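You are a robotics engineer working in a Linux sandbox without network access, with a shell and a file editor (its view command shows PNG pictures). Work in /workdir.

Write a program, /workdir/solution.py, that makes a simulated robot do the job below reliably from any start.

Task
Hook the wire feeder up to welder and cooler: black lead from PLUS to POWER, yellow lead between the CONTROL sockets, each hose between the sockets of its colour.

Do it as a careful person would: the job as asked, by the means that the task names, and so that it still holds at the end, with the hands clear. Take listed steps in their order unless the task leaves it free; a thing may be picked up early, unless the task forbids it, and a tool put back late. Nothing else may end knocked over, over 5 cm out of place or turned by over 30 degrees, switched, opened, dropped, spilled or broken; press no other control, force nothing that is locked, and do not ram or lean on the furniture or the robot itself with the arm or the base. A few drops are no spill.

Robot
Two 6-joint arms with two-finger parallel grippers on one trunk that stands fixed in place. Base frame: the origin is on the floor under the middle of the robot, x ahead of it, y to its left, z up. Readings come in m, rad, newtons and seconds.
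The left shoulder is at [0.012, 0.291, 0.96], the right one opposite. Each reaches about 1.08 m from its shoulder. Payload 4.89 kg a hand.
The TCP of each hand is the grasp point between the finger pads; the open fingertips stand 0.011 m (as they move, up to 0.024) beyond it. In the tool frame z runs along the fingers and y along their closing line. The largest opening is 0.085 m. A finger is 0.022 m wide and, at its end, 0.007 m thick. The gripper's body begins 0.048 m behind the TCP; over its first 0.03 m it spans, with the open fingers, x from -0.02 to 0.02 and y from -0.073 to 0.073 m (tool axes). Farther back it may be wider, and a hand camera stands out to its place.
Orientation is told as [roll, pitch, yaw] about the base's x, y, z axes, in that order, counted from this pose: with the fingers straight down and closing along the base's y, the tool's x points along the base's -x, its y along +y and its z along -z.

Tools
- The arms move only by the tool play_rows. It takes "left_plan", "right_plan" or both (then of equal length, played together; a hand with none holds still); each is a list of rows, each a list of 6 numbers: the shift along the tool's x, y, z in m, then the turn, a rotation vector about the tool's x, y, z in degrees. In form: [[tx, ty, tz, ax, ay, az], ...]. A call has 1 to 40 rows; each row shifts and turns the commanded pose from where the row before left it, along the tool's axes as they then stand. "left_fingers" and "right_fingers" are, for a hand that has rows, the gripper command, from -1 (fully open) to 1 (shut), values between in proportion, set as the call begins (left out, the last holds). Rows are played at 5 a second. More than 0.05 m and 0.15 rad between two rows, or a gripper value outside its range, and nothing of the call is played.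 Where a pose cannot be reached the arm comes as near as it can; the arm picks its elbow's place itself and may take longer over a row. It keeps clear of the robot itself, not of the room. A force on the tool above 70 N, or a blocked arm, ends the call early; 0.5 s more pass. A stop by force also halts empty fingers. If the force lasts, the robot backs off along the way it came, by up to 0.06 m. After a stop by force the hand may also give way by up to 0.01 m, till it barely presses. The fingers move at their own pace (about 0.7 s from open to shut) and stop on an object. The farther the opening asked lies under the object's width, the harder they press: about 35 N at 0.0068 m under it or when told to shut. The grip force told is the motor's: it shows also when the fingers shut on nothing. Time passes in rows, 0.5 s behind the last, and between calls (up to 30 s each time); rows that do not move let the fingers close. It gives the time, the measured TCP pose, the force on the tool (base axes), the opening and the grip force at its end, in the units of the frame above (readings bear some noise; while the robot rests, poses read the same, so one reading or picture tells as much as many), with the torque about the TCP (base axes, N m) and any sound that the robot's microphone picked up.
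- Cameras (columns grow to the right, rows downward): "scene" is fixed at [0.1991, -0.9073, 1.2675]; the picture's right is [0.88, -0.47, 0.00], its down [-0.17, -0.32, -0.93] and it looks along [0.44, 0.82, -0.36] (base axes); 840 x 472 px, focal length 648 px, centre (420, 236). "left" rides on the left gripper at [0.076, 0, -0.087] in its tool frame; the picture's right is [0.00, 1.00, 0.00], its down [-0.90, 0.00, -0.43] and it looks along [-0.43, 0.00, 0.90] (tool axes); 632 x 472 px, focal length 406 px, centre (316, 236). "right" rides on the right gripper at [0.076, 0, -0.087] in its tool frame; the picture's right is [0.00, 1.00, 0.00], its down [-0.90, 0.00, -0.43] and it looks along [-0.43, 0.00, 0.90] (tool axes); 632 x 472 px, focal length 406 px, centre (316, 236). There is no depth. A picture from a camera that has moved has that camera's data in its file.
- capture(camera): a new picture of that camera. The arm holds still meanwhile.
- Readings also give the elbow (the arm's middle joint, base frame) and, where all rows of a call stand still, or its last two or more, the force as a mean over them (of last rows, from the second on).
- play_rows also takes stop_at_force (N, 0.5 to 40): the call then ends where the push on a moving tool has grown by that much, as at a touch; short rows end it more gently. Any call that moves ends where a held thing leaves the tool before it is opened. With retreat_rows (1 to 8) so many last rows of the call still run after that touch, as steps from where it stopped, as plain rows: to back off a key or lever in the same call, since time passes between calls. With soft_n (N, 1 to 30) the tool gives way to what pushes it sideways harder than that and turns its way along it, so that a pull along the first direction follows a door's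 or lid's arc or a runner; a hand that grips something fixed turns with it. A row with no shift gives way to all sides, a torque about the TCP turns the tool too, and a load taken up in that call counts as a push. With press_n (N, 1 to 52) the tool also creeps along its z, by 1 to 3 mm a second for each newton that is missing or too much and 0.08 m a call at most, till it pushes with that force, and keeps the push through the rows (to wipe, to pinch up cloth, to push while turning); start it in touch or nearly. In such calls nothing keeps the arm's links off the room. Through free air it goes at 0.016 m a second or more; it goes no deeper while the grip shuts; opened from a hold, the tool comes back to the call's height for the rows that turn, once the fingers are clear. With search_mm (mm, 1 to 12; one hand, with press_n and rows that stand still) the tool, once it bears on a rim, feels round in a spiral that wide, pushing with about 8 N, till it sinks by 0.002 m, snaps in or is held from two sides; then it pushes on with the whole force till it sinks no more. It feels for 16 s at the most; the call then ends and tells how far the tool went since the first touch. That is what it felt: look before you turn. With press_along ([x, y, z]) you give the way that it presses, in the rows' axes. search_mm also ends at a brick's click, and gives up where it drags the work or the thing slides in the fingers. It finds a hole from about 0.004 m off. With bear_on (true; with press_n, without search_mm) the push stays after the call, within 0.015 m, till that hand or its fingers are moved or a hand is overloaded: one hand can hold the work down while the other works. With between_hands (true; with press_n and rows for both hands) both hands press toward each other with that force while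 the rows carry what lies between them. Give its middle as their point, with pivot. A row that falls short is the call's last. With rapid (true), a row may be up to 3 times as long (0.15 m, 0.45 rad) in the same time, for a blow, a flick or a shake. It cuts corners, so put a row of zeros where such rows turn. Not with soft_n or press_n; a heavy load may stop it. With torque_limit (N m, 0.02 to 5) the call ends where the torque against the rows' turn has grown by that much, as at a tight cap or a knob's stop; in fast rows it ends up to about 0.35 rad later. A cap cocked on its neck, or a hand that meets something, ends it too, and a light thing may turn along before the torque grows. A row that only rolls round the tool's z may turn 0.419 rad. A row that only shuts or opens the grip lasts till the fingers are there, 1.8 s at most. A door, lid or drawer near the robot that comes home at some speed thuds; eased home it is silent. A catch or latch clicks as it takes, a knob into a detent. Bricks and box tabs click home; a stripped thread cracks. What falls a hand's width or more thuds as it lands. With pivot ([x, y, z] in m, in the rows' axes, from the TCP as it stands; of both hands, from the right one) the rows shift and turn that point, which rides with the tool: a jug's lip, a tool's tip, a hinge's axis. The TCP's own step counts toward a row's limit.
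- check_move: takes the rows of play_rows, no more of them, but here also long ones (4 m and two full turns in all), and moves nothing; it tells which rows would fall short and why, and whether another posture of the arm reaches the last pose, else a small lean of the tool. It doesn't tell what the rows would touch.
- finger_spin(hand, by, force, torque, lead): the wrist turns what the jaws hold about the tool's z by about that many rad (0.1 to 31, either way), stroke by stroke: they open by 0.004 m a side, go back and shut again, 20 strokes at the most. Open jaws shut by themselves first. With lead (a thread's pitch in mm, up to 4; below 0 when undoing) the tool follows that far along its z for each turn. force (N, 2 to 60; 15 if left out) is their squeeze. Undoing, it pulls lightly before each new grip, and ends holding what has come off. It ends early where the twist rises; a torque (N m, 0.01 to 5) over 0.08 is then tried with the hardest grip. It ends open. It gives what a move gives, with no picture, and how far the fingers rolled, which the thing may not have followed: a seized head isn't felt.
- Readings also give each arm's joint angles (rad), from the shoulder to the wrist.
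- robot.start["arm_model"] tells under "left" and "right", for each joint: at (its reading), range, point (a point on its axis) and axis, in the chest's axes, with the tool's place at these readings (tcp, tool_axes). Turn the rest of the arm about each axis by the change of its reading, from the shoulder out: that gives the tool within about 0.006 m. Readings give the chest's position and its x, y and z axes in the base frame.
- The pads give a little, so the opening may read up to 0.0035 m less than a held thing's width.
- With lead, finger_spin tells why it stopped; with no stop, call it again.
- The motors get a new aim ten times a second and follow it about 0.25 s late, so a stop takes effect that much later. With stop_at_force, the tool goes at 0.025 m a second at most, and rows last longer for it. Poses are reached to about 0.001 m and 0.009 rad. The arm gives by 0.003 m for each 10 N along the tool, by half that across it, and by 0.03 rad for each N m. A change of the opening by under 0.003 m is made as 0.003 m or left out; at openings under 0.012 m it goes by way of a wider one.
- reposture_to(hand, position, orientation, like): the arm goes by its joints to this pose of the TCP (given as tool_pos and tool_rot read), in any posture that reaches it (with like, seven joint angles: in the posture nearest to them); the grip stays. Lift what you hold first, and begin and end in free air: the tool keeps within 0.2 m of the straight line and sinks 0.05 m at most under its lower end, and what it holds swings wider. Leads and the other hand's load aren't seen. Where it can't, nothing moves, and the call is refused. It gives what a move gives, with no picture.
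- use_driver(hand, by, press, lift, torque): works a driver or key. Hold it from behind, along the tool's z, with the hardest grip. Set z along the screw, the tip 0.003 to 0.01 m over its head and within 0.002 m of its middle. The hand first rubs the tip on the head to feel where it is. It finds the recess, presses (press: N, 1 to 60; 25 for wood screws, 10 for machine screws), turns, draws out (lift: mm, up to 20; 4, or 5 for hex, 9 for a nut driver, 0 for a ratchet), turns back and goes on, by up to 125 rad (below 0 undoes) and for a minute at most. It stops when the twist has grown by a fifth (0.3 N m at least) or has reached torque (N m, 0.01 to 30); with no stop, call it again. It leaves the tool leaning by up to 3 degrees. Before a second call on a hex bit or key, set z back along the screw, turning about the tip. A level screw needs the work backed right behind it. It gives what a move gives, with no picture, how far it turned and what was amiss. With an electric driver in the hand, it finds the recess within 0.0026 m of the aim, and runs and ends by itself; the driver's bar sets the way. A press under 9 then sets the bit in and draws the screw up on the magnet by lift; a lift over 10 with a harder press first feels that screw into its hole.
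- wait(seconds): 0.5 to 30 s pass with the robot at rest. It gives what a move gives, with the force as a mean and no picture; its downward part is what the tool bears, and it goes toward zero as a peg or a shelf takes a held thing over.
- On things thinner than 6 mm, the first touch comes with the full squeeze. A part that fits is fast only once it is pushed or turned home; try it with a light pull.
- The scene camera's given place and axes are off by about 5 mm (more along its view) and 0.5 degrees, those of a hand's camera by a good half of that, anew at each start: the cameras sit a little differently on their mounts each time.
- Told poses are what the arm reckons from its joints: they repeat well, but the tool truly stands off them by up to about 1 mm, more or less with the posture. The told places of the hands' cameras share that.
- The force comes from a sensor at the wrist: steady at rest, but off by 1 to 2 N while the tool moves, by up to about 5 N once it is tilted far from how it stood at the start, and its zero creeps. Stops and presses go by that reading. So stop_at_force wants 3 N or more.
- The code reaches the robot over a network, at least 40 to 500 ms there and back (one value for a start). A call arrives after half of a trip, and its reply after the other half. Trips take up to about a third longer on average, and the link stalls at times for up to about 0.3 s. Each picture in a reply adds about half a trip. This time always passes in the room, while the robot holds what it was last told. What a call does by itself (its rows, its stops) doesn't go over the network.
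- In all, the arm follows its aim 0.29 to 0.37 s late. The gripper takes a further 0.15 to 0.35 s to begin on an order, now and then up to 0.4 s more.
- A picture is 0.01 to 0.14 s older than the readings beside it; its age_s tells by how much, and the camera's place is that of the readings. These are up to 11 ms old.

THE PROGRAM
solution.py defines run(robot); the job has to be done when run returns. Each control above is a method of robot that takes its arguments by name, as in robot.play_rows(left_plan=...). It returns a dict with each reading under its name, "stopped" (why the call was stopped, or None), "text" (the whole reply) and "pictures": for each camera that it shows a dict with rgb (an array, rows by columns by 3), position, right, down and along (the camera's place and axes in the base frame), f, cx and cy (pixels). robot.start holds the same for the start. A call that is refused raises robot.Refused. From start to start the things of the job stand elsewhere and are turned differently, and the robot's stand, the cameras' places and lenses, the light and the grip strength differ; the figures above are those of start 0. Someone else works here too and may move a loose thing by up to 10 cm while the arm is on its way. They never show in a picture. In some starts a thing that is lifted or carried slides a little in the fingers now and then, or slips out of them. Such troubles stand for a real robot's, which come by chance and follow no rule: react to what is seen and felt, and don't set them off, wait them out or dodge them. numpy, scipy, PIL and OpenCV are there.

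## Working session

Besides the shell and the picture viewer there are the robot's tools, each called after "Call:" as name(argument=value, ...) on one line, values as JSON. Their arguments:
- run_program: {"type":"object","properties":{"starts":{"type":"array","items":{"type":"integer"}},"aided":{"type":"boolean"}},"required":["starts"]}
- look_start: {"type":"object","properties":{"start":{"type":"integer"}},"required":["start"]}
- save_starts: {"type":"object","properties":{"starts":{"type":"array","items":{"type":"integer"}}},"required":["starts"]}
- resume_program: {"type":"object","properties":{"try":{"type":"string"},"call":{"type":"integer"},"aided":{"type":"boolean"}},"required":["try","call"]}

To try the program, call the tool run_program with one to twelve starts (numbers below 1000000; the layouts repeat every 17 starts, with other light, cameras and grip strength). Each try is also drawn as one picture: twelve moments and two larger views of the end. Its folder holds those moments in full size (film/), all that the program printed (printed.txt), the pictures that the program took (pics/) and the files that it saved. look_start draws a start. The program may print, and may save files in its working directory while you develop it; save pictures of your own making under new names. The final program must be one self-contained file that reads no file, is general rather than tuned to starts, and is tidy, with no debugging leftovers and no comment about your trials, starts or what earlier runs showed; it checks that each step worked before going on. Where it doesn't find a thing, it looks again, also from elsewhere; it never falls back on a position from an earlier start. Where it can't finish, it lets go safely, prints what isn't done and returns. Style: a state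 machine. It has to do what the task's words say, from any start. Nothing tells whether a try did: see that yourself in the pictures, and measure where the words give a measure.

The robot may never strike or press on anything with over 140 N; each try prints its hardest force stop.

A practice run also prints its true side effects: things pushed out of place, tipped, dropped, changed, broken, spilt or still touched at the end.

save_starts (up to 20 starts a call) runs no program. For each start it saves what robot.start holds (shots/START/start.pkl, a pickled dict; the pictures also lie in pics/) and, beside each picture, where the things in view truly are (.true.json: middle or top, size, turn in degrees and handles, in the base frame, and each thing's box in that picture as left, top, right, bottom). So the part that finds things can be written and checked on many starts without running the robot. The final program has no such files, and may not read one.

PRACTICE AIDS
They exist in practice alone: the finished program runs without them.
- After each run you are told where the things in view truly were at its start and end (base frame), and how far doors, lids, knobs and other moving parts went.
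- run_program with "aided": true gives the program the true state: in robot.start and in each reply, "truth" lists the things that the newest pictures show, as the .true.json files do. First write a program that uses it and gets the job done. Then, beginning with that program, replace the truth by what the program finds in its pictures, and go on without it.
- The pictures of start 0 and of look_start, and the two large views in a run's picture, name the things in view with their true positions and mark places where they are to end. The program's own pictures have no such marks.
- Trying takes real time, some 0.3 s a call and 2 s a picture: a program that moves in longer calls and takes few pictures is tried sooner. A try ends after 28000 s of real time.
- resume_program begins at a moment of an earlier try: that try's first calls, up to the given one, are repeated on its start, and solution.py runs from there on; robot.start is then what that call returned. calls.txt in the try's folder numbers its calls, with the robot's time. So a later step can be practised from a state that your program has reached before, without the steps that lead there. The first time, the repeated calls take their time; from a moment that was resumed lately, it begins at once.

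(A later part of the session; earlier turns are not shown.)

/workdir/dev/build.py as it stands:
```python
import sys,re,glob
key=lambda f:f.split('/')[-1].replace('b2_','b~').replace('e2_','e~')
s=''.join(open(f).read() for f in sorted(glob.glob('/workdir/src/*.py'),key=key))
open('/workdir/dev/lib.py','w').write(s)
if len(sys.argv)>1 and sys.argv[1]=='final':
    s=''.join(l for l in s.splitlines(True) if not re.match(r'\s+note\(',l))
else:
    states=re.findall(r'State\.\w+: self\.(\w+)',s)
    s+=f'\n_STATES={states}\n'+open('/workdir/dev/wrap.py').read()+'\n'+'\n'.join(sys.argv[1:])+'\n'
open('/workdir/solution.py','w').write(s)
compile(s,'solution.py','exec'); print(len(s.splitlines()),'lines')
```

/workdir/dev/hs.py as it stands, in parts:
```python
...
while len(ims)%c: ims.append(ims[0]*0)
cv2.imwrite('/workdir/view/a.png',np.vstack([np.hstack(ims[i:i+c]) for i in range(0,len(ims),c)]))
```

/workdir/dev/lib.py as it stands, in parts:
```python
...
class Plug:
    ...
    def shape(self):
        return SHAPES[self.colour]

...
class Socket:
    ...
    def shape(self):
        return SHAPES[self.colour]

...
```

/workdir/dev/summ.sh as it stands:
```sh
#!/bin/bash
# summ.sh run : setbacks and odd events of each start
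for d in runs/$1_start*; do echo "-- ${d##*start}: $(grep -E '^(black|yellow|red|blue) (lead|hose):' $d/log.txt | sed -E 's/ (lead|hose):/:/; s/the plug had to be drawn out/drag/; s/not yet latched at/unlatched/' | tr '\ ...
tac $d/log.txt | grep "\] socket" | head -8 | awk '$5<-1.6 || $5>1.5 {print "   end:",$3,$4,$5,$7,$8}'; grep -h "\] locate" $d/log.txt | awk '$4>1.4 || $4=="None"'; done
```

Call:
run_program(starts=[114,116,118,119,121,123,124,125,130,134,146,163])

```text
start 114: the program ran to its end; ended at 1059 s after 538 calls; force stops 0; side effects: none; picture: runs/034_start114/film.png
truly, at the start (base frame, m): black lead middle [0.477, -0.118, 0.746]; black plug middle [0.543, -0.009, 0.75], turned -59.0 degrees; black plug middle [0.605, -0.112, 0.75], turned -59.0 degrees; yellow lead middle [0.68, -0.239, 0.744]; yellow plug middle [0.736, -0.125, 0.749], turned -55.0 degrees; yellow plug middle [0.805, -0.223, 0.749], turned -55.0 degrees; blue hose middle [0.727, -0.29, 0.747]; blue plug middle [0.777, -0.172, 0.748], turned -51.0 degrees; blue plug middle [0.852, -0.266, 0.748], turned -51.0 degrees; red hose middle [0.862, -0.419, 0.745]; red plug middle [0.938, -0.316, 0.748], turned -65.0 degrees; red plug middle [0.989, -0.425, 0.748], turned -65.0 degrees; welder middle [0.72, 0.173, 0.891], turned -41.0 degrees
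truly, at the end (base frame, m): black lead middle [0.597, -0.073, 0.77]; black plug middle [0.62, 0.058, 0.786], turned -41.0 degrees; black plug middle [0.729, -0.045, 0.785], turned -49.0 degrees; yellow lead middle [0.641, -0.112, 0.773]; yellow plug middle [0.669, 0.017, 0.785], turned -41.0 degrees; yellow plug middle [0.768, -0.086, 0.786], turned -49.0 degrees; blue hose middle [0.787, -0.26, 0.772]; blue plug middle [0.808, -0.126, 0.786], turned -48.0 degrees; blue plug middle [0.927, -0.248, 0.786], turned -48.0 degrees; red hose middle [0.837, -0.307, 0.765]; red plug middle [0.845, -0.168, 0.786], turned -48.0 degrees; red plug middle [0.981, -0.307, 0.786], turned -49.0 degrees; welder middle [0.721, 0.173, 0.891], turned -41.0 degrees; wire feeder middle [0.9, -0.007, 0.808], turned -49.0 degrees
RESULT [] red:INSERT blu:DRAG blu:INSERT blu:INSERT rounds 1 clock 1059

start 116: the program ran to its end; ended at 915 s after 495 calls; force stops 0; side effects: none; picture: runs/034_start116/film.png
truly, at the start (base frame, m): black lead middle [0.437, -0.048, 0.746]; black plug middle [0.474, 0.074, 0.75], turned -45.0 degrees; black plug middle [0.559, -0.01, 0.75], turned -45.0 degrees; yellow lead middle [0.594, -0.134, 0.744]; yellow plug middle [0.629, -0.013, 0.749], turned -44.0 degrees; yellow plug middle [0.715, -0.097, 0.749], turned -44.0 degrees; blue hose middle [0.705, -0.278, 0.745]; blue plug middle [0.759, -0.163, 0.748], turned -53.0 degrees; blue plug middle [0.831, -0.259, 0.748], turned -53.0 degrees; red hose middle [0.928, -0.483, 0.745]; red plug middle [0.881, -0.365, 0.748], turned -7.0 degrees; red plug middle [1.001, -0.378, 0.748], turned -6.0 degrees; welder middle [0.711, 0.17, 0.891], turned -43.0 degrees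; wire feeder middle [0.889, -0.012, 0.808], turned -46.0 degrees
truly, at the end (base frame, m): black lead middle [0.586, -0.078, 0.772]; black plug middle [0.606, 0.057, 0.785], turned -42.0 degrees; black plug middle [0.72, -0.057, 0.785], turned -47.0 degrees; yellow lead middle [0.631, -0.113, 0.762]; yellow plug middle [0.654, 0.016, 0.786], turned -43.0 degrees; yellow plug middle [0.76, -0.097, 0.785], turned -47.0 degrees; blue hose middle [0.791, -0.264, 0.771]; blue plug middle [0.802, -0.134, 0.786], turned -46.0 degrees; blue plug middle [0.933, -0.238, 0.786], turned -49.0 degrees; red hose middle [0.837, -0.312, 0.773]; red plug middle [0.841, -0.175, 0.786], turned -45.0 degrees; red plug middle [0.985, -0.298, 0.786], turned -50.0 degrees; welder middle [0.711, 0.17, 0.891], turned -43.0 degrees; wire feeder middle [0.889, -0.012, 0.808], turned -46.0 degrees
RESULT [] yel:DRAG red:INSERT blu:INSERT rounds 1 clock 914

start 118: the program ran to its end; ended at 932 s after 478 calls; force stops 0; side effects: none; picture: runs/034_start118/film.png
truly, at the start (base frame, m): black lead middle [0.421, -0.019, 0.746]; black plug middle [0.394, 0.105, 0.75], turned -16.0 degrees; black plug middle [0.509, 0.073, 0.75], turned -15.0 degrees; yellow lead middle [0.507, -0.197, 0.744]; yellow plug middle [0.538, -0.075, 0.749], turned -42.0 degrees; yellow plug middle [0.627, -0.156, 0.749], turned -42.0 degrees; blue hose middle [0.62, -0.278, 0.747]; blue plug middle [0.679, -0.167, 0.748], turned -56.0 degrees; blue plug middle [0.745, -0.257, 0.748], turned -54.0 degrees; red hose middle [0.692, -0.353, 0.745]; red plug middle [0.72, -0.229, 0.748], turned -41.0 degrees; red plug middle [0.811, -0.307, 0.748], turned -41.0 degrees;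 welder middle [0.668, 0.188, 0.891], turned -46.0 degrees; wire feeder middle [0.842, 0.018, 0.808], turned -43.0 degrees
truly, at the end (base frame, m): black lead middle [0.54, -0.055, 0.773]; black plug middle [0.558, 0.082, 0.786], turned -45.0 degrees; black plug middle [0.675, -0.036, 0.786], turned -45.0 degrees; yellow lead middle [0.585, -0.093, 0.767]; yellow plug middle [0.602, 0.037, 0.785], turned -47.0 degrees; yellow plug middle [0.718, -0.073, 0.786], turned -44.0 degrees; blue hose middle [0.723, -0.251, 0.772]; blue plug middle [0.761, -0.109, 0.786], turned -43.0 degrees; blue plug middle [0.852, -0.255, 0.786], turned -49.0 degrees; red hose middle [0.771, -0.297, 0.77]; red plug middle [0.803, -0.147, 0.786], turned -43.0 degrees; red plug middle [0.905, -0.315, 0.786], turned -50.0 degrees; welder middle [0.668, 0.188, 0.891], turned -46.0 degrees; wire feeder middle [0.842, 0.018, 0.808], turned -43.0 degrees
RESULT [] yel:INSERT yel:CARRY red:INSERT rounds 1 clock 932

start 119: the program ran to its end; ended at 898 s after 418 calls; force stops 0; side effects: none; picture: runs/034_start119/film.png
truly, at the start (base frame, m): black lead middle [0.404, -0.072, 0.746]; black plug middle [0.479, 0.032, 0.75], turned -64.0 degrees; black plug middle [0.532, -0.076, 0.75], turned -64.0 degrees; yellow lead middle [0.618, -0.322, 0.744]; yellow plug middle [0.668, -0.206, 0.749], turned -51.0 degrees; yellow plug middle [0.742, -0.301, 0.749], turned -50.0 degrees; blue hose middle [0.698, -0.359, 0.747]; blue plug middle [0.712, -0.232, 0.748], turned -34.0 degrees; blue plug middle [0.811, -0.299, 0.748], turned -34.0 degrees; red hose middle [0.799, -0.444, 0.745]; red plug middle [0.87, -0.337, 0.748], turned -61.0 degrees; red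 plug middle [0.926, -0.443, 0.748], turned -62.0 degrees; welder middle [0.682, 0.138, 0.891], turned -45.0 degrees; wire feeder middle [0.87, -0.026, 0.808], turned -47.0 degrees
truly, at the end (base frame, m): black lead middle [0.564, -0.1, 0.768]; black plug middle [0.574, 0.029, 0.785], turned -44.0 degrees; black plug middle [0.701, -0.07, 0.785], turned -47.0 degrees; yellow lead middle [0.63, -0.153, 0.773]; yellow plug middle [0.621, -0.015, 0.786], turned -44.0 degrees; yellow plug middle [0.742, -0.11, 0.786], turned -45.0 degrees; blue hose middle [0.754, -0.253, 0.777]; blue plug middle [0.783, -0.147, 0.786], turned -47.0 degrees; blue plug middle [0.909, -0.253, 0.786], turned -53.0 degrees; red hose middle [0.809, -0.324, 0.77]; red plug middle [0.822, -0.188, 0.786], turned -46.0 degrees; red plug middle [0.957, -0.317, 0.785], turned -54.0 degrees; welder middle [0.682, 0.138, 0.891], turned -45.0 degrees
RESULT [] red:INSERT rounds 1 clock 898

start 121: the program ran to its end; ended at 951 s after 482 calls; force stops 0; side effects: none; picture: runs/034_start121/film.png
truly, at the start (base frame, m): black lead middle [0.394, 0.012, 0.746]; black plug middle [0.448, 0.123, 0.75], turned -54.0 degrees; black plug middle [0.514, 0.044, 0.75], turned -47.0 degrees; yellow lead middle [0.51, -0.088, 0.744]; yellow plug middle [0.59, 0.009, 0.749], turned -68.0 degrees; yellow plug middle [0.636, -0.101, 0.749], turned -66.0 degrees; blue hose middle [0.695, -0.287, 0.745]; blue plug middle [0.732, -0.164, 0.748], turned -45.0 degrees; blue plug middle [0.817, -0.249, 0.748], turned -45.0 degrees; red hose middle [0.839, -0.325, 0.745]; red plug middle [0.885, -0.206, 0.748], turned -49.0 degrees; red plug middle [0.964, -0.297, 0.748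], turned -49.0 degrees; welder middle [0.689, 0.21, 0.891], turned -43.0 degrees; wire feeder middle [0.864, 0.037, 0.808], turned -47.0 degrees
truly, at the end (base frame, m): black lead middle [0.563, -0.034, 0.772]; black plug middle [0.584, 0.098, 0.785], turned -42.0 degrees; black plug middle [0.695, -0.007, 0.785], turned -47.0 degrees; yellow lead middle [0.606, -0.068, 0.762]; yellow plug middle [0.632, 0.056, 0.785], turned -44.0 degrees; yellow plug middle [0.735, -0.047, 0.785], turned -47.0 degrees; blue hose middle [0.771, -0.211, 0.771]; blue plug middle [0.777, -0.085, 0.786], turned -46.0 degrees; blue plug middle [0.913, -0.177, 0.786], turned -49.0 degrees; red hose middle [0.817, -0.26, 0.772]; red plug middle [0.815, -0.127, 0.786], turned -45.0 degrees; red plug middle [0.966, -0.237, 0.786], turned -49.0 degrees; welder middle [0.689, 0.21, 0.891], turned -43.0 degrees; wire feeder middle [0.864, 0.037, 0.808], turned -47.0 degrees
RESULT [] red:INSERT blu:INSERT blu:PRESS rounds 1 clock 951

start 123: the program ran to its end; ended at 793 s after 403 calls; force stops 0; side effects: none; picture: runs/034_start123/film.png
truly, at the start (base frame, m): black lead middle [0.502, -0.189, 0.748]; black plug middle [0.474, -0.067, 0.75], turned -16.0 degrees; black plug middle [0.586, -0.093, 0.751], turned -14.0 degrees; yellow lead middle [0.523, -0.165, 0.744]; yellow plug middle [0.566, -0.046, 0.749], turned -47.0 degrees; yellow plug middle [0.647, -0.138, 0.749], turned -49.0 degrees; blue hose middle [0.636, -0.254, 0.745]; blue plug middle [0.712, -0.151, 0.748], turned -65.0 degrees; blue plug middle [0.765, -0.262, 0.748], turned -65.0 degrees; red hose middle [0.618, -0.39, 0.746]; red plug middle [0.648, -0.253, 0.749],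 turned -40.0 degrees; red plug middle [0.755, -0.382, 0.748], turned -57.0 degrees; welder middle [0.631, 0.172, 0.891], turned -40.0 degrees; wire feeder middle [0.82, 0.0, 0.808], turned -45.0 degrees
truly, at the end (base frame, m): black lead middle [0.519, -0.08, 0.771]; black plug middle [0.533, 0.053, 0.785], turned -39.0 degrees; black plug middle [0.652, -0.049, 0.785], turned -46.0 degrees; yellow lead middle [0.566, -0.114, 0.762]; yellow plug middle [0.583, 0.014, 0.785], turned -40.0 degrees; yellow plug middle [0.693, -0.087, 0.785], turned -45.0 degrees; blue hose middle [0.713, -0.255, 0.77]; blue plug middle [0.736, -0.124, 0.785], turned -45.0 degrees; blue plug middle [0.849, -0.234, 0.786], turned -50.0 degrees; red hose middle [0.759, -0.303, 0.773]; red plug middle [0.776, -0.164, 0.786], turned -44.0 degrees; red plug middle [0.901, -0.295, 0.786], turned -50.0 degrees; welder middle [0.631, 0.172, 0.891], turned -40.0 degrees; wire feeder middle [0.82, 0.0, 0.808], turned -45.0 degrees
RESULT []  rounds 1 clock 792

start 124: the program ran to its end; ended at 850 s after 462 calls; force stops 0; side effects: none; picture: runs/034_start124/film.png
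truly, at the start (base frame, m): black lead middle [0.432, -0.011, 0.746]; black plug middle [0.433, 0.117, 0.75], turned -28.0 degrees; black plug middle [0.539, 0.06, 0.75], turned -28.0 degrees; yellow lead middle [0.565, -0.098, 0.744]; yellow plug middle [0.599, 0.023, 0.749], turned -44.0 degrees; yellow plug middle [0.685, -0.061, 0.749], turned -44.0 degrees; blue hose middle [0.655, -0.256, 0.745]; blue plug middle [0.719, -0.146, 0.748], turned -58.0 degrees; blue plug middle [0.782, -0.248, 0.748], turned -58.0 degrees; red hose middle [0.751, -0.353, 0.745]; red plug middle [0.844, -0.264, 0.748], turned -75.0 degrees; red plug middle [0.876, -0.38, 0.748], turned -74.0 degrees; welder middle [0.677, 0.21, 0.891], turned -43.0 degrees; wire feeder middle [0.879, 0.069, 0.808], turned -46.0 degrees
truly, at the end (base frame, m): black lead middle [0.573, -0.026, 0.772]; black plug middle [0.573, 0.096, 0.785], turned -41.0 degrees; black plug middle [0.711, 0.022, 0.785], turned -46.0 degrees; yellow lead middle [0.618, -0.057, 0.762]; yellow plug middle [0.621, 0.055, 0.786], turned -43.0 degrees; yellow plug middle [0.752, -0.017, 0.786], turned -46.0 degrees; blue hose middle [0.754, -0.193, 0.77]; blue plug middle [0.793, -0.055, 0.786], turned -45.0 degrees; blue plug middle [0.887, -0.2, 0.786], turned -54.0 degrees; red hose middle [0.799, -0.243, 0.774]; red plug middle [0.833, -0.095, 0.786], turned -45.0 degrees; red plug middle [0.936, -0.263, 0.786], turned -54.0 degrees; welder middle [0.677, 0.21, 0.891], turned -43.0 degrees
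RESULT [] red:INSERT blu:INSERT rounds 1 clock 850

start 125: the program ran to its end; ended at 828 s after 435 calls; force stops 0; side effects: none; picture: runs/034_start125/film.png
truly, at the start (base frame, m): black lead middle [0.428, -0.076, 0.746]; black plug middle [0.491, 0.035, 0.75], turned -58.0 degrees; black plug middle [0.555, -0.066, 0.75], turned -58.0 degrees; yellow lead middle [0.6, -0.15, 0.744]; yellow plug middle [0.648, -0.033, 0.749], turned -51.0 degrees; yellow plug middle [0.724, -0.126, 0.749], turned -51.0 degrees; blue hose middle [0.696, -0.306, 0.745]; blue plug middle [0.756, -0.193, 0.748], turned -56.0 degrees; blue plug middle [0.823, -0.293, 0.748], turned -56.0 degrees; red hose middle [0.881, -0.402, 0.745]; red plug middle [0.908, -0.277, 0.748], turned -40.0 degrees; red plug middle [1.0, -0.354, 0.748], turned -40.0 degrees; welder middle [0.707, 0.191, 0.891], turned -30.0 degrees; wire feeder middle [0.891, 0.0, 0.808], turned -45.0 degrees
truly, at the end (base frame, m): black lead middle [0.604, -0.079, 0.771]; black plug middle [0.63, 0.058, 0.785], turned -31.0 degrees; black plug middle [0.723, -0.049, 0.785], turned -45.0 degrees; yellow lead middle [0.651, -0.107, 0.767]; yellow plug middle [0.687, 0.028, 0.786], turned -30.0 degrees; yellow plug middle [0.764, -0.087, 0.786], turned -45.0 degrees; blue hose middle [0.806, -0.258, 0.771]; blue plug middle [0.807, -0.125, 0.786], turned -44.0 degrees; blue plug middle [0.946, -0.229, 0.786], turned -41.0 degrees; red hose middle [0.857, -0.302, 0.774]; red plug middle [0.847, -0.164, 0.786], turned -44.0 degrees; red plug middle [1.006, -0.281, 0.786], turned -42.0 degrees; welder middle [0.707, 0.191, 0.891], turned -30.0 degrees; wire feeder middle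 [0.891, 0.0, 0.808], turned -45.0 degrees
RESULT [] red:INSERT rounds 1 clock 828

start 130: the program ran to its end; ended at 1107 s after 587 calls; force stops 0; side effects: none; picture: runs/034_start130/film.png
truly, at the start (base frame, m): black lead middle [0.431, -0.062, 0.746]; black plug middle [0.478, 0.057, 0.75], turned -49.0 degrees; black plug middle [0.556, -0.034, 0.75], turned -49.0 degrees; yellow lead middle [0.626, -0.179, 0.746]; yellow plug middle [0.623, -0.052, 0.75], turned -25.0 degrees; yellow plug middle [0.731, -0.109, 0.749], turned -29.0 degrees; blue hose middle [0.609, -0.18, 0.747]; blue plug middle [0.688, -0.077, 0.748], turned -64.0 degrees; blue plug middle [0.735, -0.189, 0.749], turned -66.0 degrees; red hose middle [0.877, -0.43, 0.745]; red plug middle [0.924, -0.312, 0.748], turned -50.0 degrees; red plug middle [1.002, -0.403, 0.748], turned -50.0 degrees; welder middle [0.712, 0.164, 0.891], turned -48.0 degrees; wire feeder middle [0.885, -0.004, 0.808], turned -46.0 degrees
truly, at the end (base frame, m): black lead middle [0.579, -0.07, 0.774]; black plug middle [0.598, 0.061, 0.785], turned -47.0 degrees; black plug middle [0.716, -0.049, 0.786], turned -48.0 degrees; yellow lead middle [0.629, -0.115, 0.764]; yellow plug middle [0.642, 0.014, 0.786], turned -48.0 degrees; yellow plug middle [0.757, -0.088, 0.786], turned -46.0 degrees; blue hose middle [0.783, -0.251, 0.773]; blue plug middle [0.799, -0.126, 0.786], turned -46.0 degrees; blue plug middle [0.924, -0.221, 0.786], turned -55.0 degrees; red hose middle [0.823, -0.299, 0.768]; red plug middle [0.838, -0.167, 0.786], turned -46.0 degrees; red plug middle [0.969, -0.286, 0.785], turned -55.0 degrees; welder middle [0.712, 0.164, 0.891], turned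 -48.0 degrees; wire feeder middle [0.886, -0.004, 0.808], turned -46.0 degrees
RESULT [] red:INSERT blu:CARRY blu:DRAG blu:GRIP blu:DRAG blu:CARRY rounds 1 clock 1107

start 134: the program ran to its end; ended at 948 s after 485 calls; force stops 0; side effects: none; picture: runs/034_start134/film.png
truly, at the start (base frame, m): black lead middle [0.447, 0.076, 0.746]; black plug middle [0.533, 0.17, 0.75], turned -71.0 degrees; black plug middle [0.573, 0.056, 0.75], turned -71.0 degrees; yellow lead middle [0.613, -0.072, 0.744]; yellow plug middle [0.674, 0.038, 0.749], turned -57.0 degrees; yellow plug middle [0.739, -0.063, 0.749], turned -57.0 degrees; blue hose middle [0.715, -0.214, 0.745]; blue plug middle [0.806, -0.124, 0.748], turned -73.0 degrees; blue plug middle [0.84, -0.239, 0.748], turned -73.0 degrees; red hose middle [0.852, -0.358, 0.745]; red plug middle [0.932, -0.259, 0.748], turned -67.0 degrees; red plug middle [0.979, -0.369, 0.748], turned -67.0 degrees; welder middle [0.774, 0.224, 0.891], turned -45.0 degrees
truly, at the end (base frame, m): black lead middle [0.619, -0.021, 0.771]; black plug middle [0.665, 0.115, 0.785], turned -45.0 degrees; black plug middle [0.741, -0.017, 0.785], turned -48.0 degrees; yellow lead middle [0.661, -0.055, 0.763]; yellow plug middle [0.711, 0.072, 0.785], turned -46.0 degrees; yellow plug middle [0.781, -0.058, 0.785], turned -46.0 degrees; blue hose middle [0.826, -0.216, 0.771]; blue plug middle [0.822, -0.095, 0.786], turned -46.0 degrees; blue plug middle [0.972, -0.175, 0.786], turned -50.0 degrees; red hose middle [0.871, -0.264, 0.771]; red plug middle [0.861, -0.136, 0.786], turned -45.0 degrees; red plug middle [1.024, -0.235, 0.785], turned -51.0 degrees; welder middle [0.774,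 0.224, 0.891], turned -45.0 degrees; wire feeder middle [0.91, 0.026, 0.808], turned -47.0 degrees
RESULT [] yel:DRAG red:INSERT blu:INSERT rounds 1 clock 948

start 146: the program ran to its end; ended at 1236 s after 500 calls; force stops 0; side effects: none; picture: runs/034_start146/film.png
truly, at the start (base frame, m): black lead middle [0.326, -0.005, 0.746]; black plug middle [0.417, 0.084, 0.75], turned -74.0 degrees; black plug middle [0.451, -0.032, 0.75], turned -74.0 degrees; yellow lead middle [0.535, -0.198, 0.746]; yellow plug middle [0.64, -0.119, 0.749], turned -79.0 degrees; yellow plug middle [0.65, -0.251, 0.75], turned -86.0 degrees; blue hose middle [0.641, -0.282, 0.745]; blue plug middle [0.698, -0.166, 0.748], turned -54.0 degrees; blue plug middle [0.765, -0.266, 0.748], turned -53.0 degrees; red hose middle [0.804, -0.42, 0.745]; red plug middle [0.882, -0.319, 0.748], turned -66.0 degrees; red plug middle [0.931, -0.428, 0.748], turned -66.0 degrees; welder middle [0.648, 0.185, 0.891], turned -40.0 degrees; wire feeder middle [0.821, -0.021, 0.808], turned -47.0 degrees
truly, at the end (base frame, m): black lead middle [0.517, -0.066, 0.772]; black plug middle [0.549, 0.066, 0.785], turned -39.0 degrees; black plug middle [0.651, -0.063, 0.786], turned -49.0 degrees; yellow lead middle [0.564, -0.106, 0.762]; yellow plug middle [0.599, 0.027, 0.786], turned -40.0 degrees; yellow plug middle [0.69, -0.104, 0.785], turned -48.0 degrees; blue hose middle [0.728, -0.266, 0.775]; blue plug middle [0.732, -0.142, 0.786], turned -47.0 degrees; blue plug middle [0.871, -0.232, 0.786], turned -49.0 degrees; red hose middle [0.776, -0.315, 0.769]; red plug middle [0.771, -0.183, 0.786], turned -45.0 degrees; red plug middle [0.924, -0.291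, 0.786], turned -49.0 degrees; welder middle [0.648, 0.185, 0.891], turned -40.0 degrees; wire feeder middle [0.821, -0.021, 0.808], turned -47.0 degrees
RESULT [] yel:DRAG yel:GRIP blu:DRAG rounds 1 clock 1236

start 163: the program ran to its end; ended at 982 s after 510 calls; force stops 0; side effects: none; picture: runs/034_start163/film.png
truly, at the start (base frame, m): black lead middle [0.326, -0.005, 0.746]; black plug middle [0.417, 0.084, 0.75], turned -74.0 degrees; black plug middle [0.451, -0.032, 0.75], turned -74.0 degrees; yellow lead middle [0.535, -0.198, 0.746]; yellow plug middle [0.64, -0.119, 0.749], turned -79.0 degrees; yellow plug middle [0.65, -0.251, 0.75], turned -86.0 degrees; blue hose middle [0.64, -0.282, 0.745]; blue plug middle [0.698, -0.166, 0.748], turned -54.0 degrees; blue plug middle [0.765, -0.266, 0.748], turned -53.0 degrees; red hose middle [0.804, -0.42, 0.745]; red plug middle [0.882, -0.319, 0.748], turned -66.0 degrees; red plug middle [0.931, -0.428, 0.748], turned -66.0 degrees; welder middle [0.648, 0.184, 0.891], turned -40.0 degrees; wire feeder middle [0.821, -0.021, 0.808], turned -47.0 degrees
truly, at the end (base frame, m): black lead middle [0.516, -0.063, 0.772]; black plug middle [0.55, 0.067, 0.785], turned -39.0 degrees; black plug middle [0.651, -0.063, 0.786], turned -49.0 degrees; yellow lead middle [0.575, -0.116, 0.763]; yellow plug middle [0.6, 0.026, 0.786], turned -37.0 degrees; yellow plug middle [0.691, -0.105, 0.785], turned -44.0 degrees; blue hose middle [0.728, -0.267, 0.771]; blue plug middle [0.731, -0.143, 0.786], turned -47.0 degrees; blue plug middle [0.871, -0.232, 0.786], turned -48.0 degrees; red hose middle [0.774, -0.315, 0.773]; red plug middle [0.771, -0.183, 0.786],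 turned -46.0 degrees; red plug middle [0.924, -0.292, 0.786], turned -49.0 degrees; welder middle [0.648, 0.184, 0.891], turned -40.0 degrees; wire feeder middle [0.821, -0.021, 0.808], turned -47.0 degrees
RESULT [] yel:DRAG blu:CARRY blu:DRAG rounds 1 clock 982
```

```bash
cd /workdir && dev/summ.sh 034 | cut -c1-260 | head -60
```

```text
-- 114: red: unlatched feeder OUT;blue: drag;blue: unlatched feeder IN;blue: unlatched cooler SUPPLY;
-- 116: yellow: drag;red: unlatched feeder OUT;blue: unlatched feeder IN;
   [231] locate 4 1.6
   [233] locate 4 1.5
-- 118: yellow: unlatched welder CONTROL;yellow: the plug slipped from the fingers;red: unlatched feeder OUT;
   [196] stop: stopped in row 9 (right hand): the held thing left the tool; the comma heard: None 
-- 119: red: unlatched feeder OUT;
-- 121: red: unlatched feeder OUT;blue: unlatched feeder IN;blue: unlatched feeder IN;
-- 123: 
-- 124: red: unlatched feeder OUT;blue: unlatched feeder IN;
-- 125: red: unlatched feeder OUT;
-- 130: red: unlatched feeder OUT;blue: the plug slipped from the fingers;blue: drag;blue: the fingers did not close on the plug alone;blue: drag;blue: the plug slipped from the fingers;
   [317] stop: stopped in row 4 (right hand): the held thing left the tool; the comma heard: thud 
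   [444] stop: stopped in row 10 (right hand): the held thing left the tool; the comm heard: None 
-- 134: yellow: drag;red: unlatched feeder OUT;blue: unlatched feeder IN;
-- 146: yellow: drag;yellow: the fingers did not close on the plug alone;blue: drag;
-- 163: yellow: drag;blue: the lead caught on something;blue: drag;
   [353] hooked [-4.1, 6.1, 1.8] 126.0
```

```bash
cd /workdir && ls runs/034_start163/film | tail -4; python3 - <<'E'
import cv2,numpy as np,glob
ims=[]
for s in (163,119,130,114,146,121):
    f=sorted(glob.glob(f'runs/034_start{s}/film/*'))
    f=[x for x in f if 'end' not in x][-1]
    im=cv2.imread(f); h,w=im.shape[:2]
    im=cv2.resize(im,(760,int(760*h/w)),interpolation=cv2.INTER_AREA); cv2.putText(im,str(s),(5,25),0,0.9,(0,255,0),2); ims.append(im)
cv2.imwrite('view/a.png',np.vstack([np.hstack(ims[i:i+2]) for i in range(0,6,2)]))
E
for s in 163 119; do grep "\] socket" runs/034_start$s/log.txt | tail -8 | awk '{printf "%s %s %s; ",$3,$4,$5}'; echo; done
```

```text
08_626s.png
09_734s.png
10_860s.png
11_982s.png
cooler RETURN 0.2; cooler SUPPLY -0.0; feeder OUT 0.0; feeder IN -1.6; feeder CONTROL -1.3; feeder POWER 0.2; welder CONTROL -1.1; welder PLUS 0.9; 
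cooler RETURN -0.6; cooler SUPPLY -0.2; feeder OUT 0.5; feeder IN 0.2; feeder CONTROL -0.4; feeder POWER 0.5; welder CONTROL -0.2; welder PLUS 0.4; 
```

View /workdir/view/a.png

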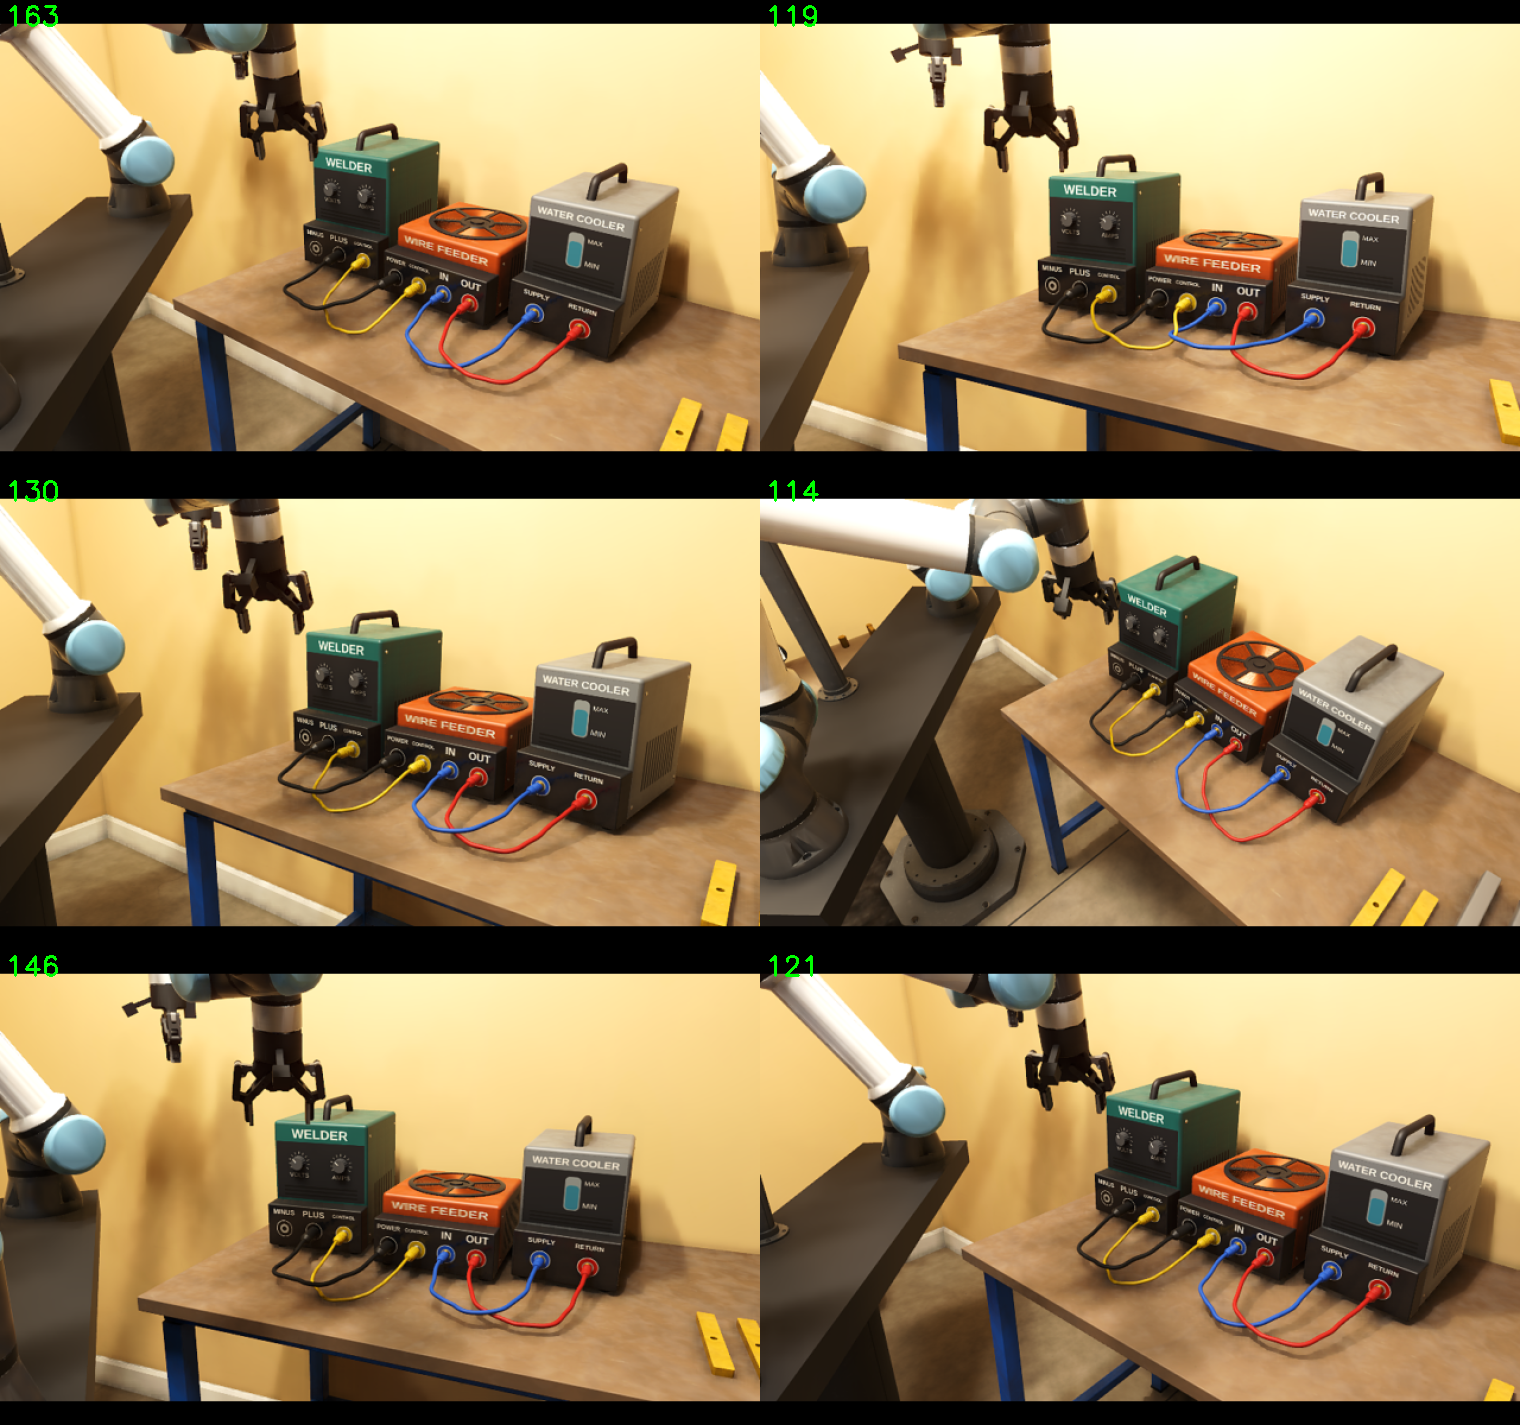

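```bash
cd /workdir && sed -n '22,60p;123,335p' src/c_plugs.py
```

```text
@dataclass
class Plug:
    colour: str
    middle: np.ndarray        # the point of its axis at shape.grip
    heading: float
    pitch: float = 0.0        # above zero with the pin raised
    score: float = 0.0

    @property
    def shape(self):
        return SHAPES[self.colour]

    @property
    def axes(self):
        return level(self.heading, self.pitch)

    @property
    def pose(self):
        return Pose(self.middle, self.axes)

    def at(self, station):
        return self.middle + np.multiply.outer(self.shape.grip - np.asarray(station), self.axes[:, 0])

    def overlaps(self, other):
        forward, left, _ = self.pose.local(other.middle)
        return abs(forward) < 0.035 and abs(left) < 1.4 * self.shape.radius

    def moved(self, change):
        """Shifted forward, left and up, and turned in heading and pitch."""
        shift = change[0] * ahead(self.heading) + change[1] * leftward(self.heading) + change[2] * UP
        return replace(self, middle=self.middle + shift, heading=self.heading + change[3], pitch=self.pitch + change[4])


def disc(radius):
    size = 2 * max(1, int(round(radius))) + 1
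    return cv2.getStructuringElement(cv2.MORPH_ELLIPSE, (size, size))


            things *= 1 - sample(cv2.dilate(self.leads[but], disc(2)), pixels)
        return np.where(self.sees(pixels), things, np.inf)

    def lead_at(self, colour, points, unseen):
        pixels = self.project(points)
        return np.where(self.sees(pixels), sample(self.leads[colour], pixels), unseen)

    def lead_share(self, colour, points, unseen):
        """The share of these points that show a lead; those behind other leads count for little."""
        pixels = self.project(points)
        covered = (sample(self.things - self.leads[colour], pixels) * self.sees(pixels)).mean(-1)
        return self.lead_at(colour, points, unseen).mean(-1) / (1 - 0.75 * covered)


def plug_scores(view, colour, middles, forwards):
    """How much like a plug each middle with each forward direction looks, 1 at best."""
    shape = SHAPES[colour]
    middles, forwards = middles[:, None, None], forwards[None, :, None]
    across = unit(np.cross(forwards, middles - view.place))

    def points(stations, offsets):
        station, offset = grid(stations, offsets).T[..., None]
        return middles + (shape.grip - station) * forwards + offset * across

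    sleeve, r = np.linspace(shape.front + 0.002, shape.shoulder - 0.001, 5), shape.radius
    tail = shape.length + np.array([0.004, 0.010, 0.016])
    body = np.minimum(*(view.lead_share(colour, points(sleeve, [side * r, 0]), 0.4) for side in (-0.72, 0.72)))
    cable = view.lead_share(colour, points(tail, [0]), 0.5)
    flanks, nose, neck = (view.lead_at(colour, points(stations, [-offset, offset]), 0.3).mean(-1)
                          for stations, offset in ((sleeve, r + 0.0035), ([shape.front - 0.011], 0.8 * r),
                                                   (tail + 0.004, 0.9 * r)))
    return (body - 0.7 * flanks - 0.4 * nose + 0.35 * cable - 0.4 * neck) / 1.35


def plug_likeness(view, plug):
    return plug_scores(view, plug.colour, plug.middle[None], plug.axes.T[:1])[0, 0]


def spot_plugs(view, colour):
    """Likely plugs of one colour, placed as if they lay on the bench, the best first."""
    shape = SHAPES[colour]
    rows, columns = np.nonzero((view.leads[colour] * view.open)[::2, ::2] > 0.5)
    middles = view.on_plane(2.0 * np.column_stack([columns, rows]), (view.bench_z + shape.radius) * UP, UP)
    middles = middles[(view.depth(middles) > 0.05) & (view.depth(middles) < 0.7)]
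    middles = middles[np.unique(np.round(middles[:, :2] / 0.002), axis=0, return_index=True)[1]]
    around = np.pad(CIRCLE[::5], ((0, 0), (0, 1))) * shape.radius
    filled, wider = (view.lead_share(colour, middles[:, None] + k * around, 0.35) for k in (0.75, 1.8))
    order = np.argsort(0.5 * wider - filled)[:900]
    middles = middles[order[filled[order] > 0.5]]
    forwards = np.array([ahead(heading) for heading in np.arange(0, 360, 7.5) * DEG])
    scores, plugs = plug_scores(view, colour, middles, forwards), []
    for k in np.argsort(-scores.max(1)):
        if scores[k].max() < 0.4 or len(plugs) == 6:
            break
        if all(length(middles[k] - plug.middle) > 0.02 for plug in plugs):
            plugs.append(Plug(colour, middles[k], bearing(forwards[scores[k].argmax()]), 0.0, scores[k].max()))
    return plugs


def outline_of(view, plug, rims, count):
    """Points on the outline of a turned part with these rims (station, radius), in the plug's axes,
    their pixels and the outline's normals."""
    local = np.concatenate([np.column_stack([np.full(len(CIRCLE), plug.shape.grip - s), CIRCLE * r]) for s, r in rims])
    pose = plug.pose
    pixels = view.project(pose.points(local))
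    hull = cv2.convexHull(pixels.astype(np.float32), returnPoints=False)[:, 0]
    hull = np.r_[hull, hull[0]]
    run = np.r_[0, np.cumsum(length(np.diff(pixels[hull], axis=0)))]
    steps = np.linspace(0, run[-1], count, endpoint=False)
    points = np.column_stack([np.interp(steps, run, local[hull, k]) for k in range(3)])
    flat = view.project(pose.points(points))
    normals = unit(np.roll(flat, -1, 0) - np.roll(flat, 1, 0) + 1e-9)[:, ::-1] * [1, -1]
    return points, flat, normals * np.sign(((flat - flat.mean(0)) * normals).sum(1))[:, None]


def visible_outlines(view, plug):
    """The parts of a plug's outline that should show as edges, each with the image to seek them in."""
    shape, scale = plug.shape, view.f / max(view.depth(plug.middle), 0.05)
    rims = [(shape.front, shape.radius), (shape.shoulder, shape.radius), (shape.length, shape.neck)]
    sleeve = outline_of(view, plug, rims, 90)
    cable = view.project(plug.at(shape.length + np.arange(0, 0.014, 0.001)))
    keep = cKDTree(cable).query(sleeve[1])[0] > (shape.cable + 0.0015) * scale
    if plug.colour != "black":
        return [(view.edges[plug.colour], *(part[keep] for part in sleeve))]
    # Black merges with its own shadow underneath and with the machines and fingers behind it.
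    keep &= (sleeve[0][:, 2] > -0.35 * shape.radius) | (plug.middle[2] > view.bench_z + 0.06)
    keep &= sample(view.backdrop, sleeve[1] + 3 * sleeve[2]) > 0
    pin = outline_of(view, plug, [(0, 0.003), (0.002, 0.0045), (shape.pin, 0.0045)], 45)
    clear = np.array([cv2.pointPolygonTest(sleeve[1].astype(np.float32), tuple(pixel), True) < -1 for pixel in pin[1]])
    clear &= sample(view.backdrop, pin[1]) > 0
    return [(view.edges["black"], *(part[keep] for part in sleeve)),
            (view.edges["brass"], *(part[clear] for part in pin))]


def trace_outline(view, plug, reach):
    """Outline points, their normals, the edges found along these within `reach`, and their weights."""
    span = np.clip(reach * view.f / view.depth(plug.middle), 2, 25)
    offsets, traces = np.arange(-span - 2, span + 2, 0.2), []
    for image, points, flat, normals in visible_outlines(view, plug):
        values = sample(image, flat[:, None] + normals[:, None] * offsets[:, None])
        fall = -gaussian_filter1d(values, 4, axis=1, order=1, mode="nearest") / 0.2
        best = (fall * np.exp(-0.5 * (offsets / span) ** 2)).argmax(1)
        strength = fall[np.arange(len(best)), best]
        weights = ramp(strength, 1, 12) * (view.shows(flat, 3) & (strength > 3) & (abs(offsets[best]) < span))
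        traces.append((points, normals, flat + normals * offsets[best][:, None], weights))
    return [np.concatenate(column) for column in zip(*traces)]


def fit_plug(views, plug, spread, reaches=(0.005, 0.003, 0.0015, 0.001)):
    """Fits a plug's outline in all views. `spread` is how far it may differ from `plug`, in the
    terms of Plug.moved. The score is the share of the outline that matches, in the worst view."""
    def misses(p):
        pose = plug.moved(p).pose
        return [((view.project(pose.points(points)) - found) * normals).sum(1) + p[5]
                for view, (points, normals, found, _) in zip(views, traces)]

    def residuals(p):
        return np.concatenate([miss * trace[3] for miss, trace in zip(misses(p), traces)] + [2.0 * p / spread])

    def soft_edges(squares):
        """A Cauchy loss for the edges, a plain one for the expected pose."""
        grown = 1 + squares
        loss = np.array([np.log(grown), 1 / grown, -1 / grown ** 2])
        loss[:, -6:] = [squares[-6:], np.ones(6), np.zeros(6)]
        return loss

    spread, p = np.r_[spread, 0.3], np.zeros(6)
    for reach in reaches:
        traces = [trace_outline(view, plug.moved(p), reach) for view in views]
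        p = least_squares(residuals, p, loss=soft_edges, f_scale=max(0.6, reach * 700), x_scale=spread, max_nfev=15).x
    share = min(((abs(miss) < 1.2) & (trace[3] > 0)).sum() / max(len(miss), 15)
                for miss, trace in zip(misses(p), traces))
    return replace(plug.moved(p), score=share)


ON_BENCH = np.array([0.01, 0.01, 0.0002, 20 * DEG, 0.5 * DEG])
ANYWHERE = np.array([0.01, 0.01, 0.008, 20 * DEG, 15 * DEG])
UNMOVED = np.array([0.001, 0.003, 0.001, 1 * DEG, 2 * DEG])
IN_HAND = np.array([0.006, 0.002, 0.004, 1 * DEG, 12 * DEG])
IN_SOCKET = np.array([0.004, 0.003, 0.003, 5 * DEG, 5 * DEG])


def find_plugs(view, colour):
    """What may be loose plugs of one colour in a view."""
    fits = [fit_plug([view], guess, ON_BENCH) for guess in spot_plugs(view, colour)]
    return [replace(plug, score=(plug_likeness(view, plug) + plug.score) / 2) for plug in fits]


def triangulate(first, second, guess):
    """Where a plug that the first view shows is along its line of sight: a stiff cable may hold it off the bench."""
    ray = unit(first.place - guess.middle)
    middles = guess.middle + np.arange(0, 0.066, 0.003)[:, None] * ray / ray[2]
    forwards = unit(guess.axes[:, 0] + np.linspace(-0.6, 0.6, 9)[:, None] * ray)
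    scores = plug_scores(second, guess.colour, middles, forwards)
    k, j = np.unravel_index(scores.argmax(), scores.shape)
    raised = Plug(guess.colour, middles[k], bearing(forwards[j]), np.arcsin(forwards[j, 2]))
    return max((fit_plug([first, second], start, ANYWHERE) for start in (guess, raised)), key=lambda plug: plug.score)


def settle_plug(views, plug):
    """The closest fit of a plug, laid flat on the bench where the views bear that out."""
    plug = fit_plug(views, plug, ANYWHERE)
    resting = views[0].bench_z + plug.shape.radius
    if max(plug.at([plug.shape.front, plug.shape.shoulder])[:, 2]) < resting + 0.002:
        flat = replace(plug, middle=np.r_[plug.middle[:2], resting], pitch=0.0)
        return fit_plug(views, flat, ON_BENCH, (0.002, 0.001))
    return plug


def trace_cable(view, plug, steps):
    """Places and headings (toward the plug) along its cable, 1 cm apart, where it shows: of many smooth
    lines, the one that keeps best to the cable. It may pass under other leads."""
    lead = (view.leads[plug.colour] > 0.4).astype(np.uint8)
    ridge = ramp(cv2.distanceTransform(lead, cv2.DIST_L2, 3), 0, 3) * view.open
    reward = np.maximum(ridge, 0.4 * view.things * view.open)
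    neck = view.project(plug.at([[plug.shape.length]]))
    places = view.on_plane(neck, (view.bench_z + plug.shape.cable) * UP, UP)
    headings, scores = np.array([[plug.heading]]), np.zeros(1)
    for _ in range(steps):
        line, turn = grid(range(len(scores)), np.arange(-28, 29, 4) * DEG).T
        line = line.astype(int)
        heading = headings[line, -1] + turn
        place = places[line, -1] - 0.01 * np.column_stack([np.cos(heading), np.sin(heading), 0 * heading])
        score = scores[line] + sample(reward, view.project(place)) - 2 * turn ** 2
        keep = np.argsort(-score)
        cells = np.round(np.c_[place / 0.001, heading / 0.1])[keep]
        keep = keep[np.sort(np.unique(cells, axis=0, return_index=True)[1])[:300]]
        places, headings = np.hstack([places[line], place[:, None]])[keep], np.c_[headings[line], heading][keep]
        scores = score[keep]
    pixels = view.project(places[0])
    shows = view.sees(pixels) & (sample(ridge, pixels) > 0.5)
    return [(places[0, k], headings[0, k:k + 2].mean()) for k in np.flatnonzero(shows) if k >= 2]


def low_stretch(views, colour, trace):
    """Of a cable traced in the last view, what the first shows on the bench or just over it."""
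    stretch = []
    for place, heading in trace:
        ray = views[-1].place - place
        column = place + np.arange(0, 0.022, 0.002)[:, None] * ray / ray[2]
        shows = views[0].lead_at(colour, column, 0) > 0.5
        if shows.any():
            stretch.append((np.r_[column[shows, :2].mean(0), place[2]], heading))
    return stretch


def occupied(views, points, but=None):
    """How sure it is that a lead is at each point: no view may show it free. What no view shows counts
    as occupied, unless the question is for the leads of other colours than `but`."""
    least = np.min([view.thing_at(points, but) for view in views], 0)
    return np.where(least == np.inf, but is None, least)
```

```bash
cd /workdir && python3 dev/build.py final && python3 dev/lint.py solution.py; grep -nE "note\(|open\(|pickle|truth|imwrite|debug|TODO|trial|\bstarts?\b.*#|#.*\b(starts?|runs?|tr(y|ies))\b" solution.py | head; grep -n "print(" solution.py
```

```text
1820 lines
undefined set()
once ['__matmul__']
stored never read set()
466:    shoulder: float           # where the sleeve starts to taper
1406:LOOKOUTS = np.array([[0, 0, 0], [0, 0.2, 0], [0.15, 0, 0], [0.1, -0.2, 0]])    # from where the hand starts
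1479:            print(reason)
1490:        print(f"{self.lead.name}: {reason}")
1528:        print("Not done: no lead is plugged in, as the three machines were not found.")
1815:                    print(f"Not done: {lead.name} at {socket.name}.")
```

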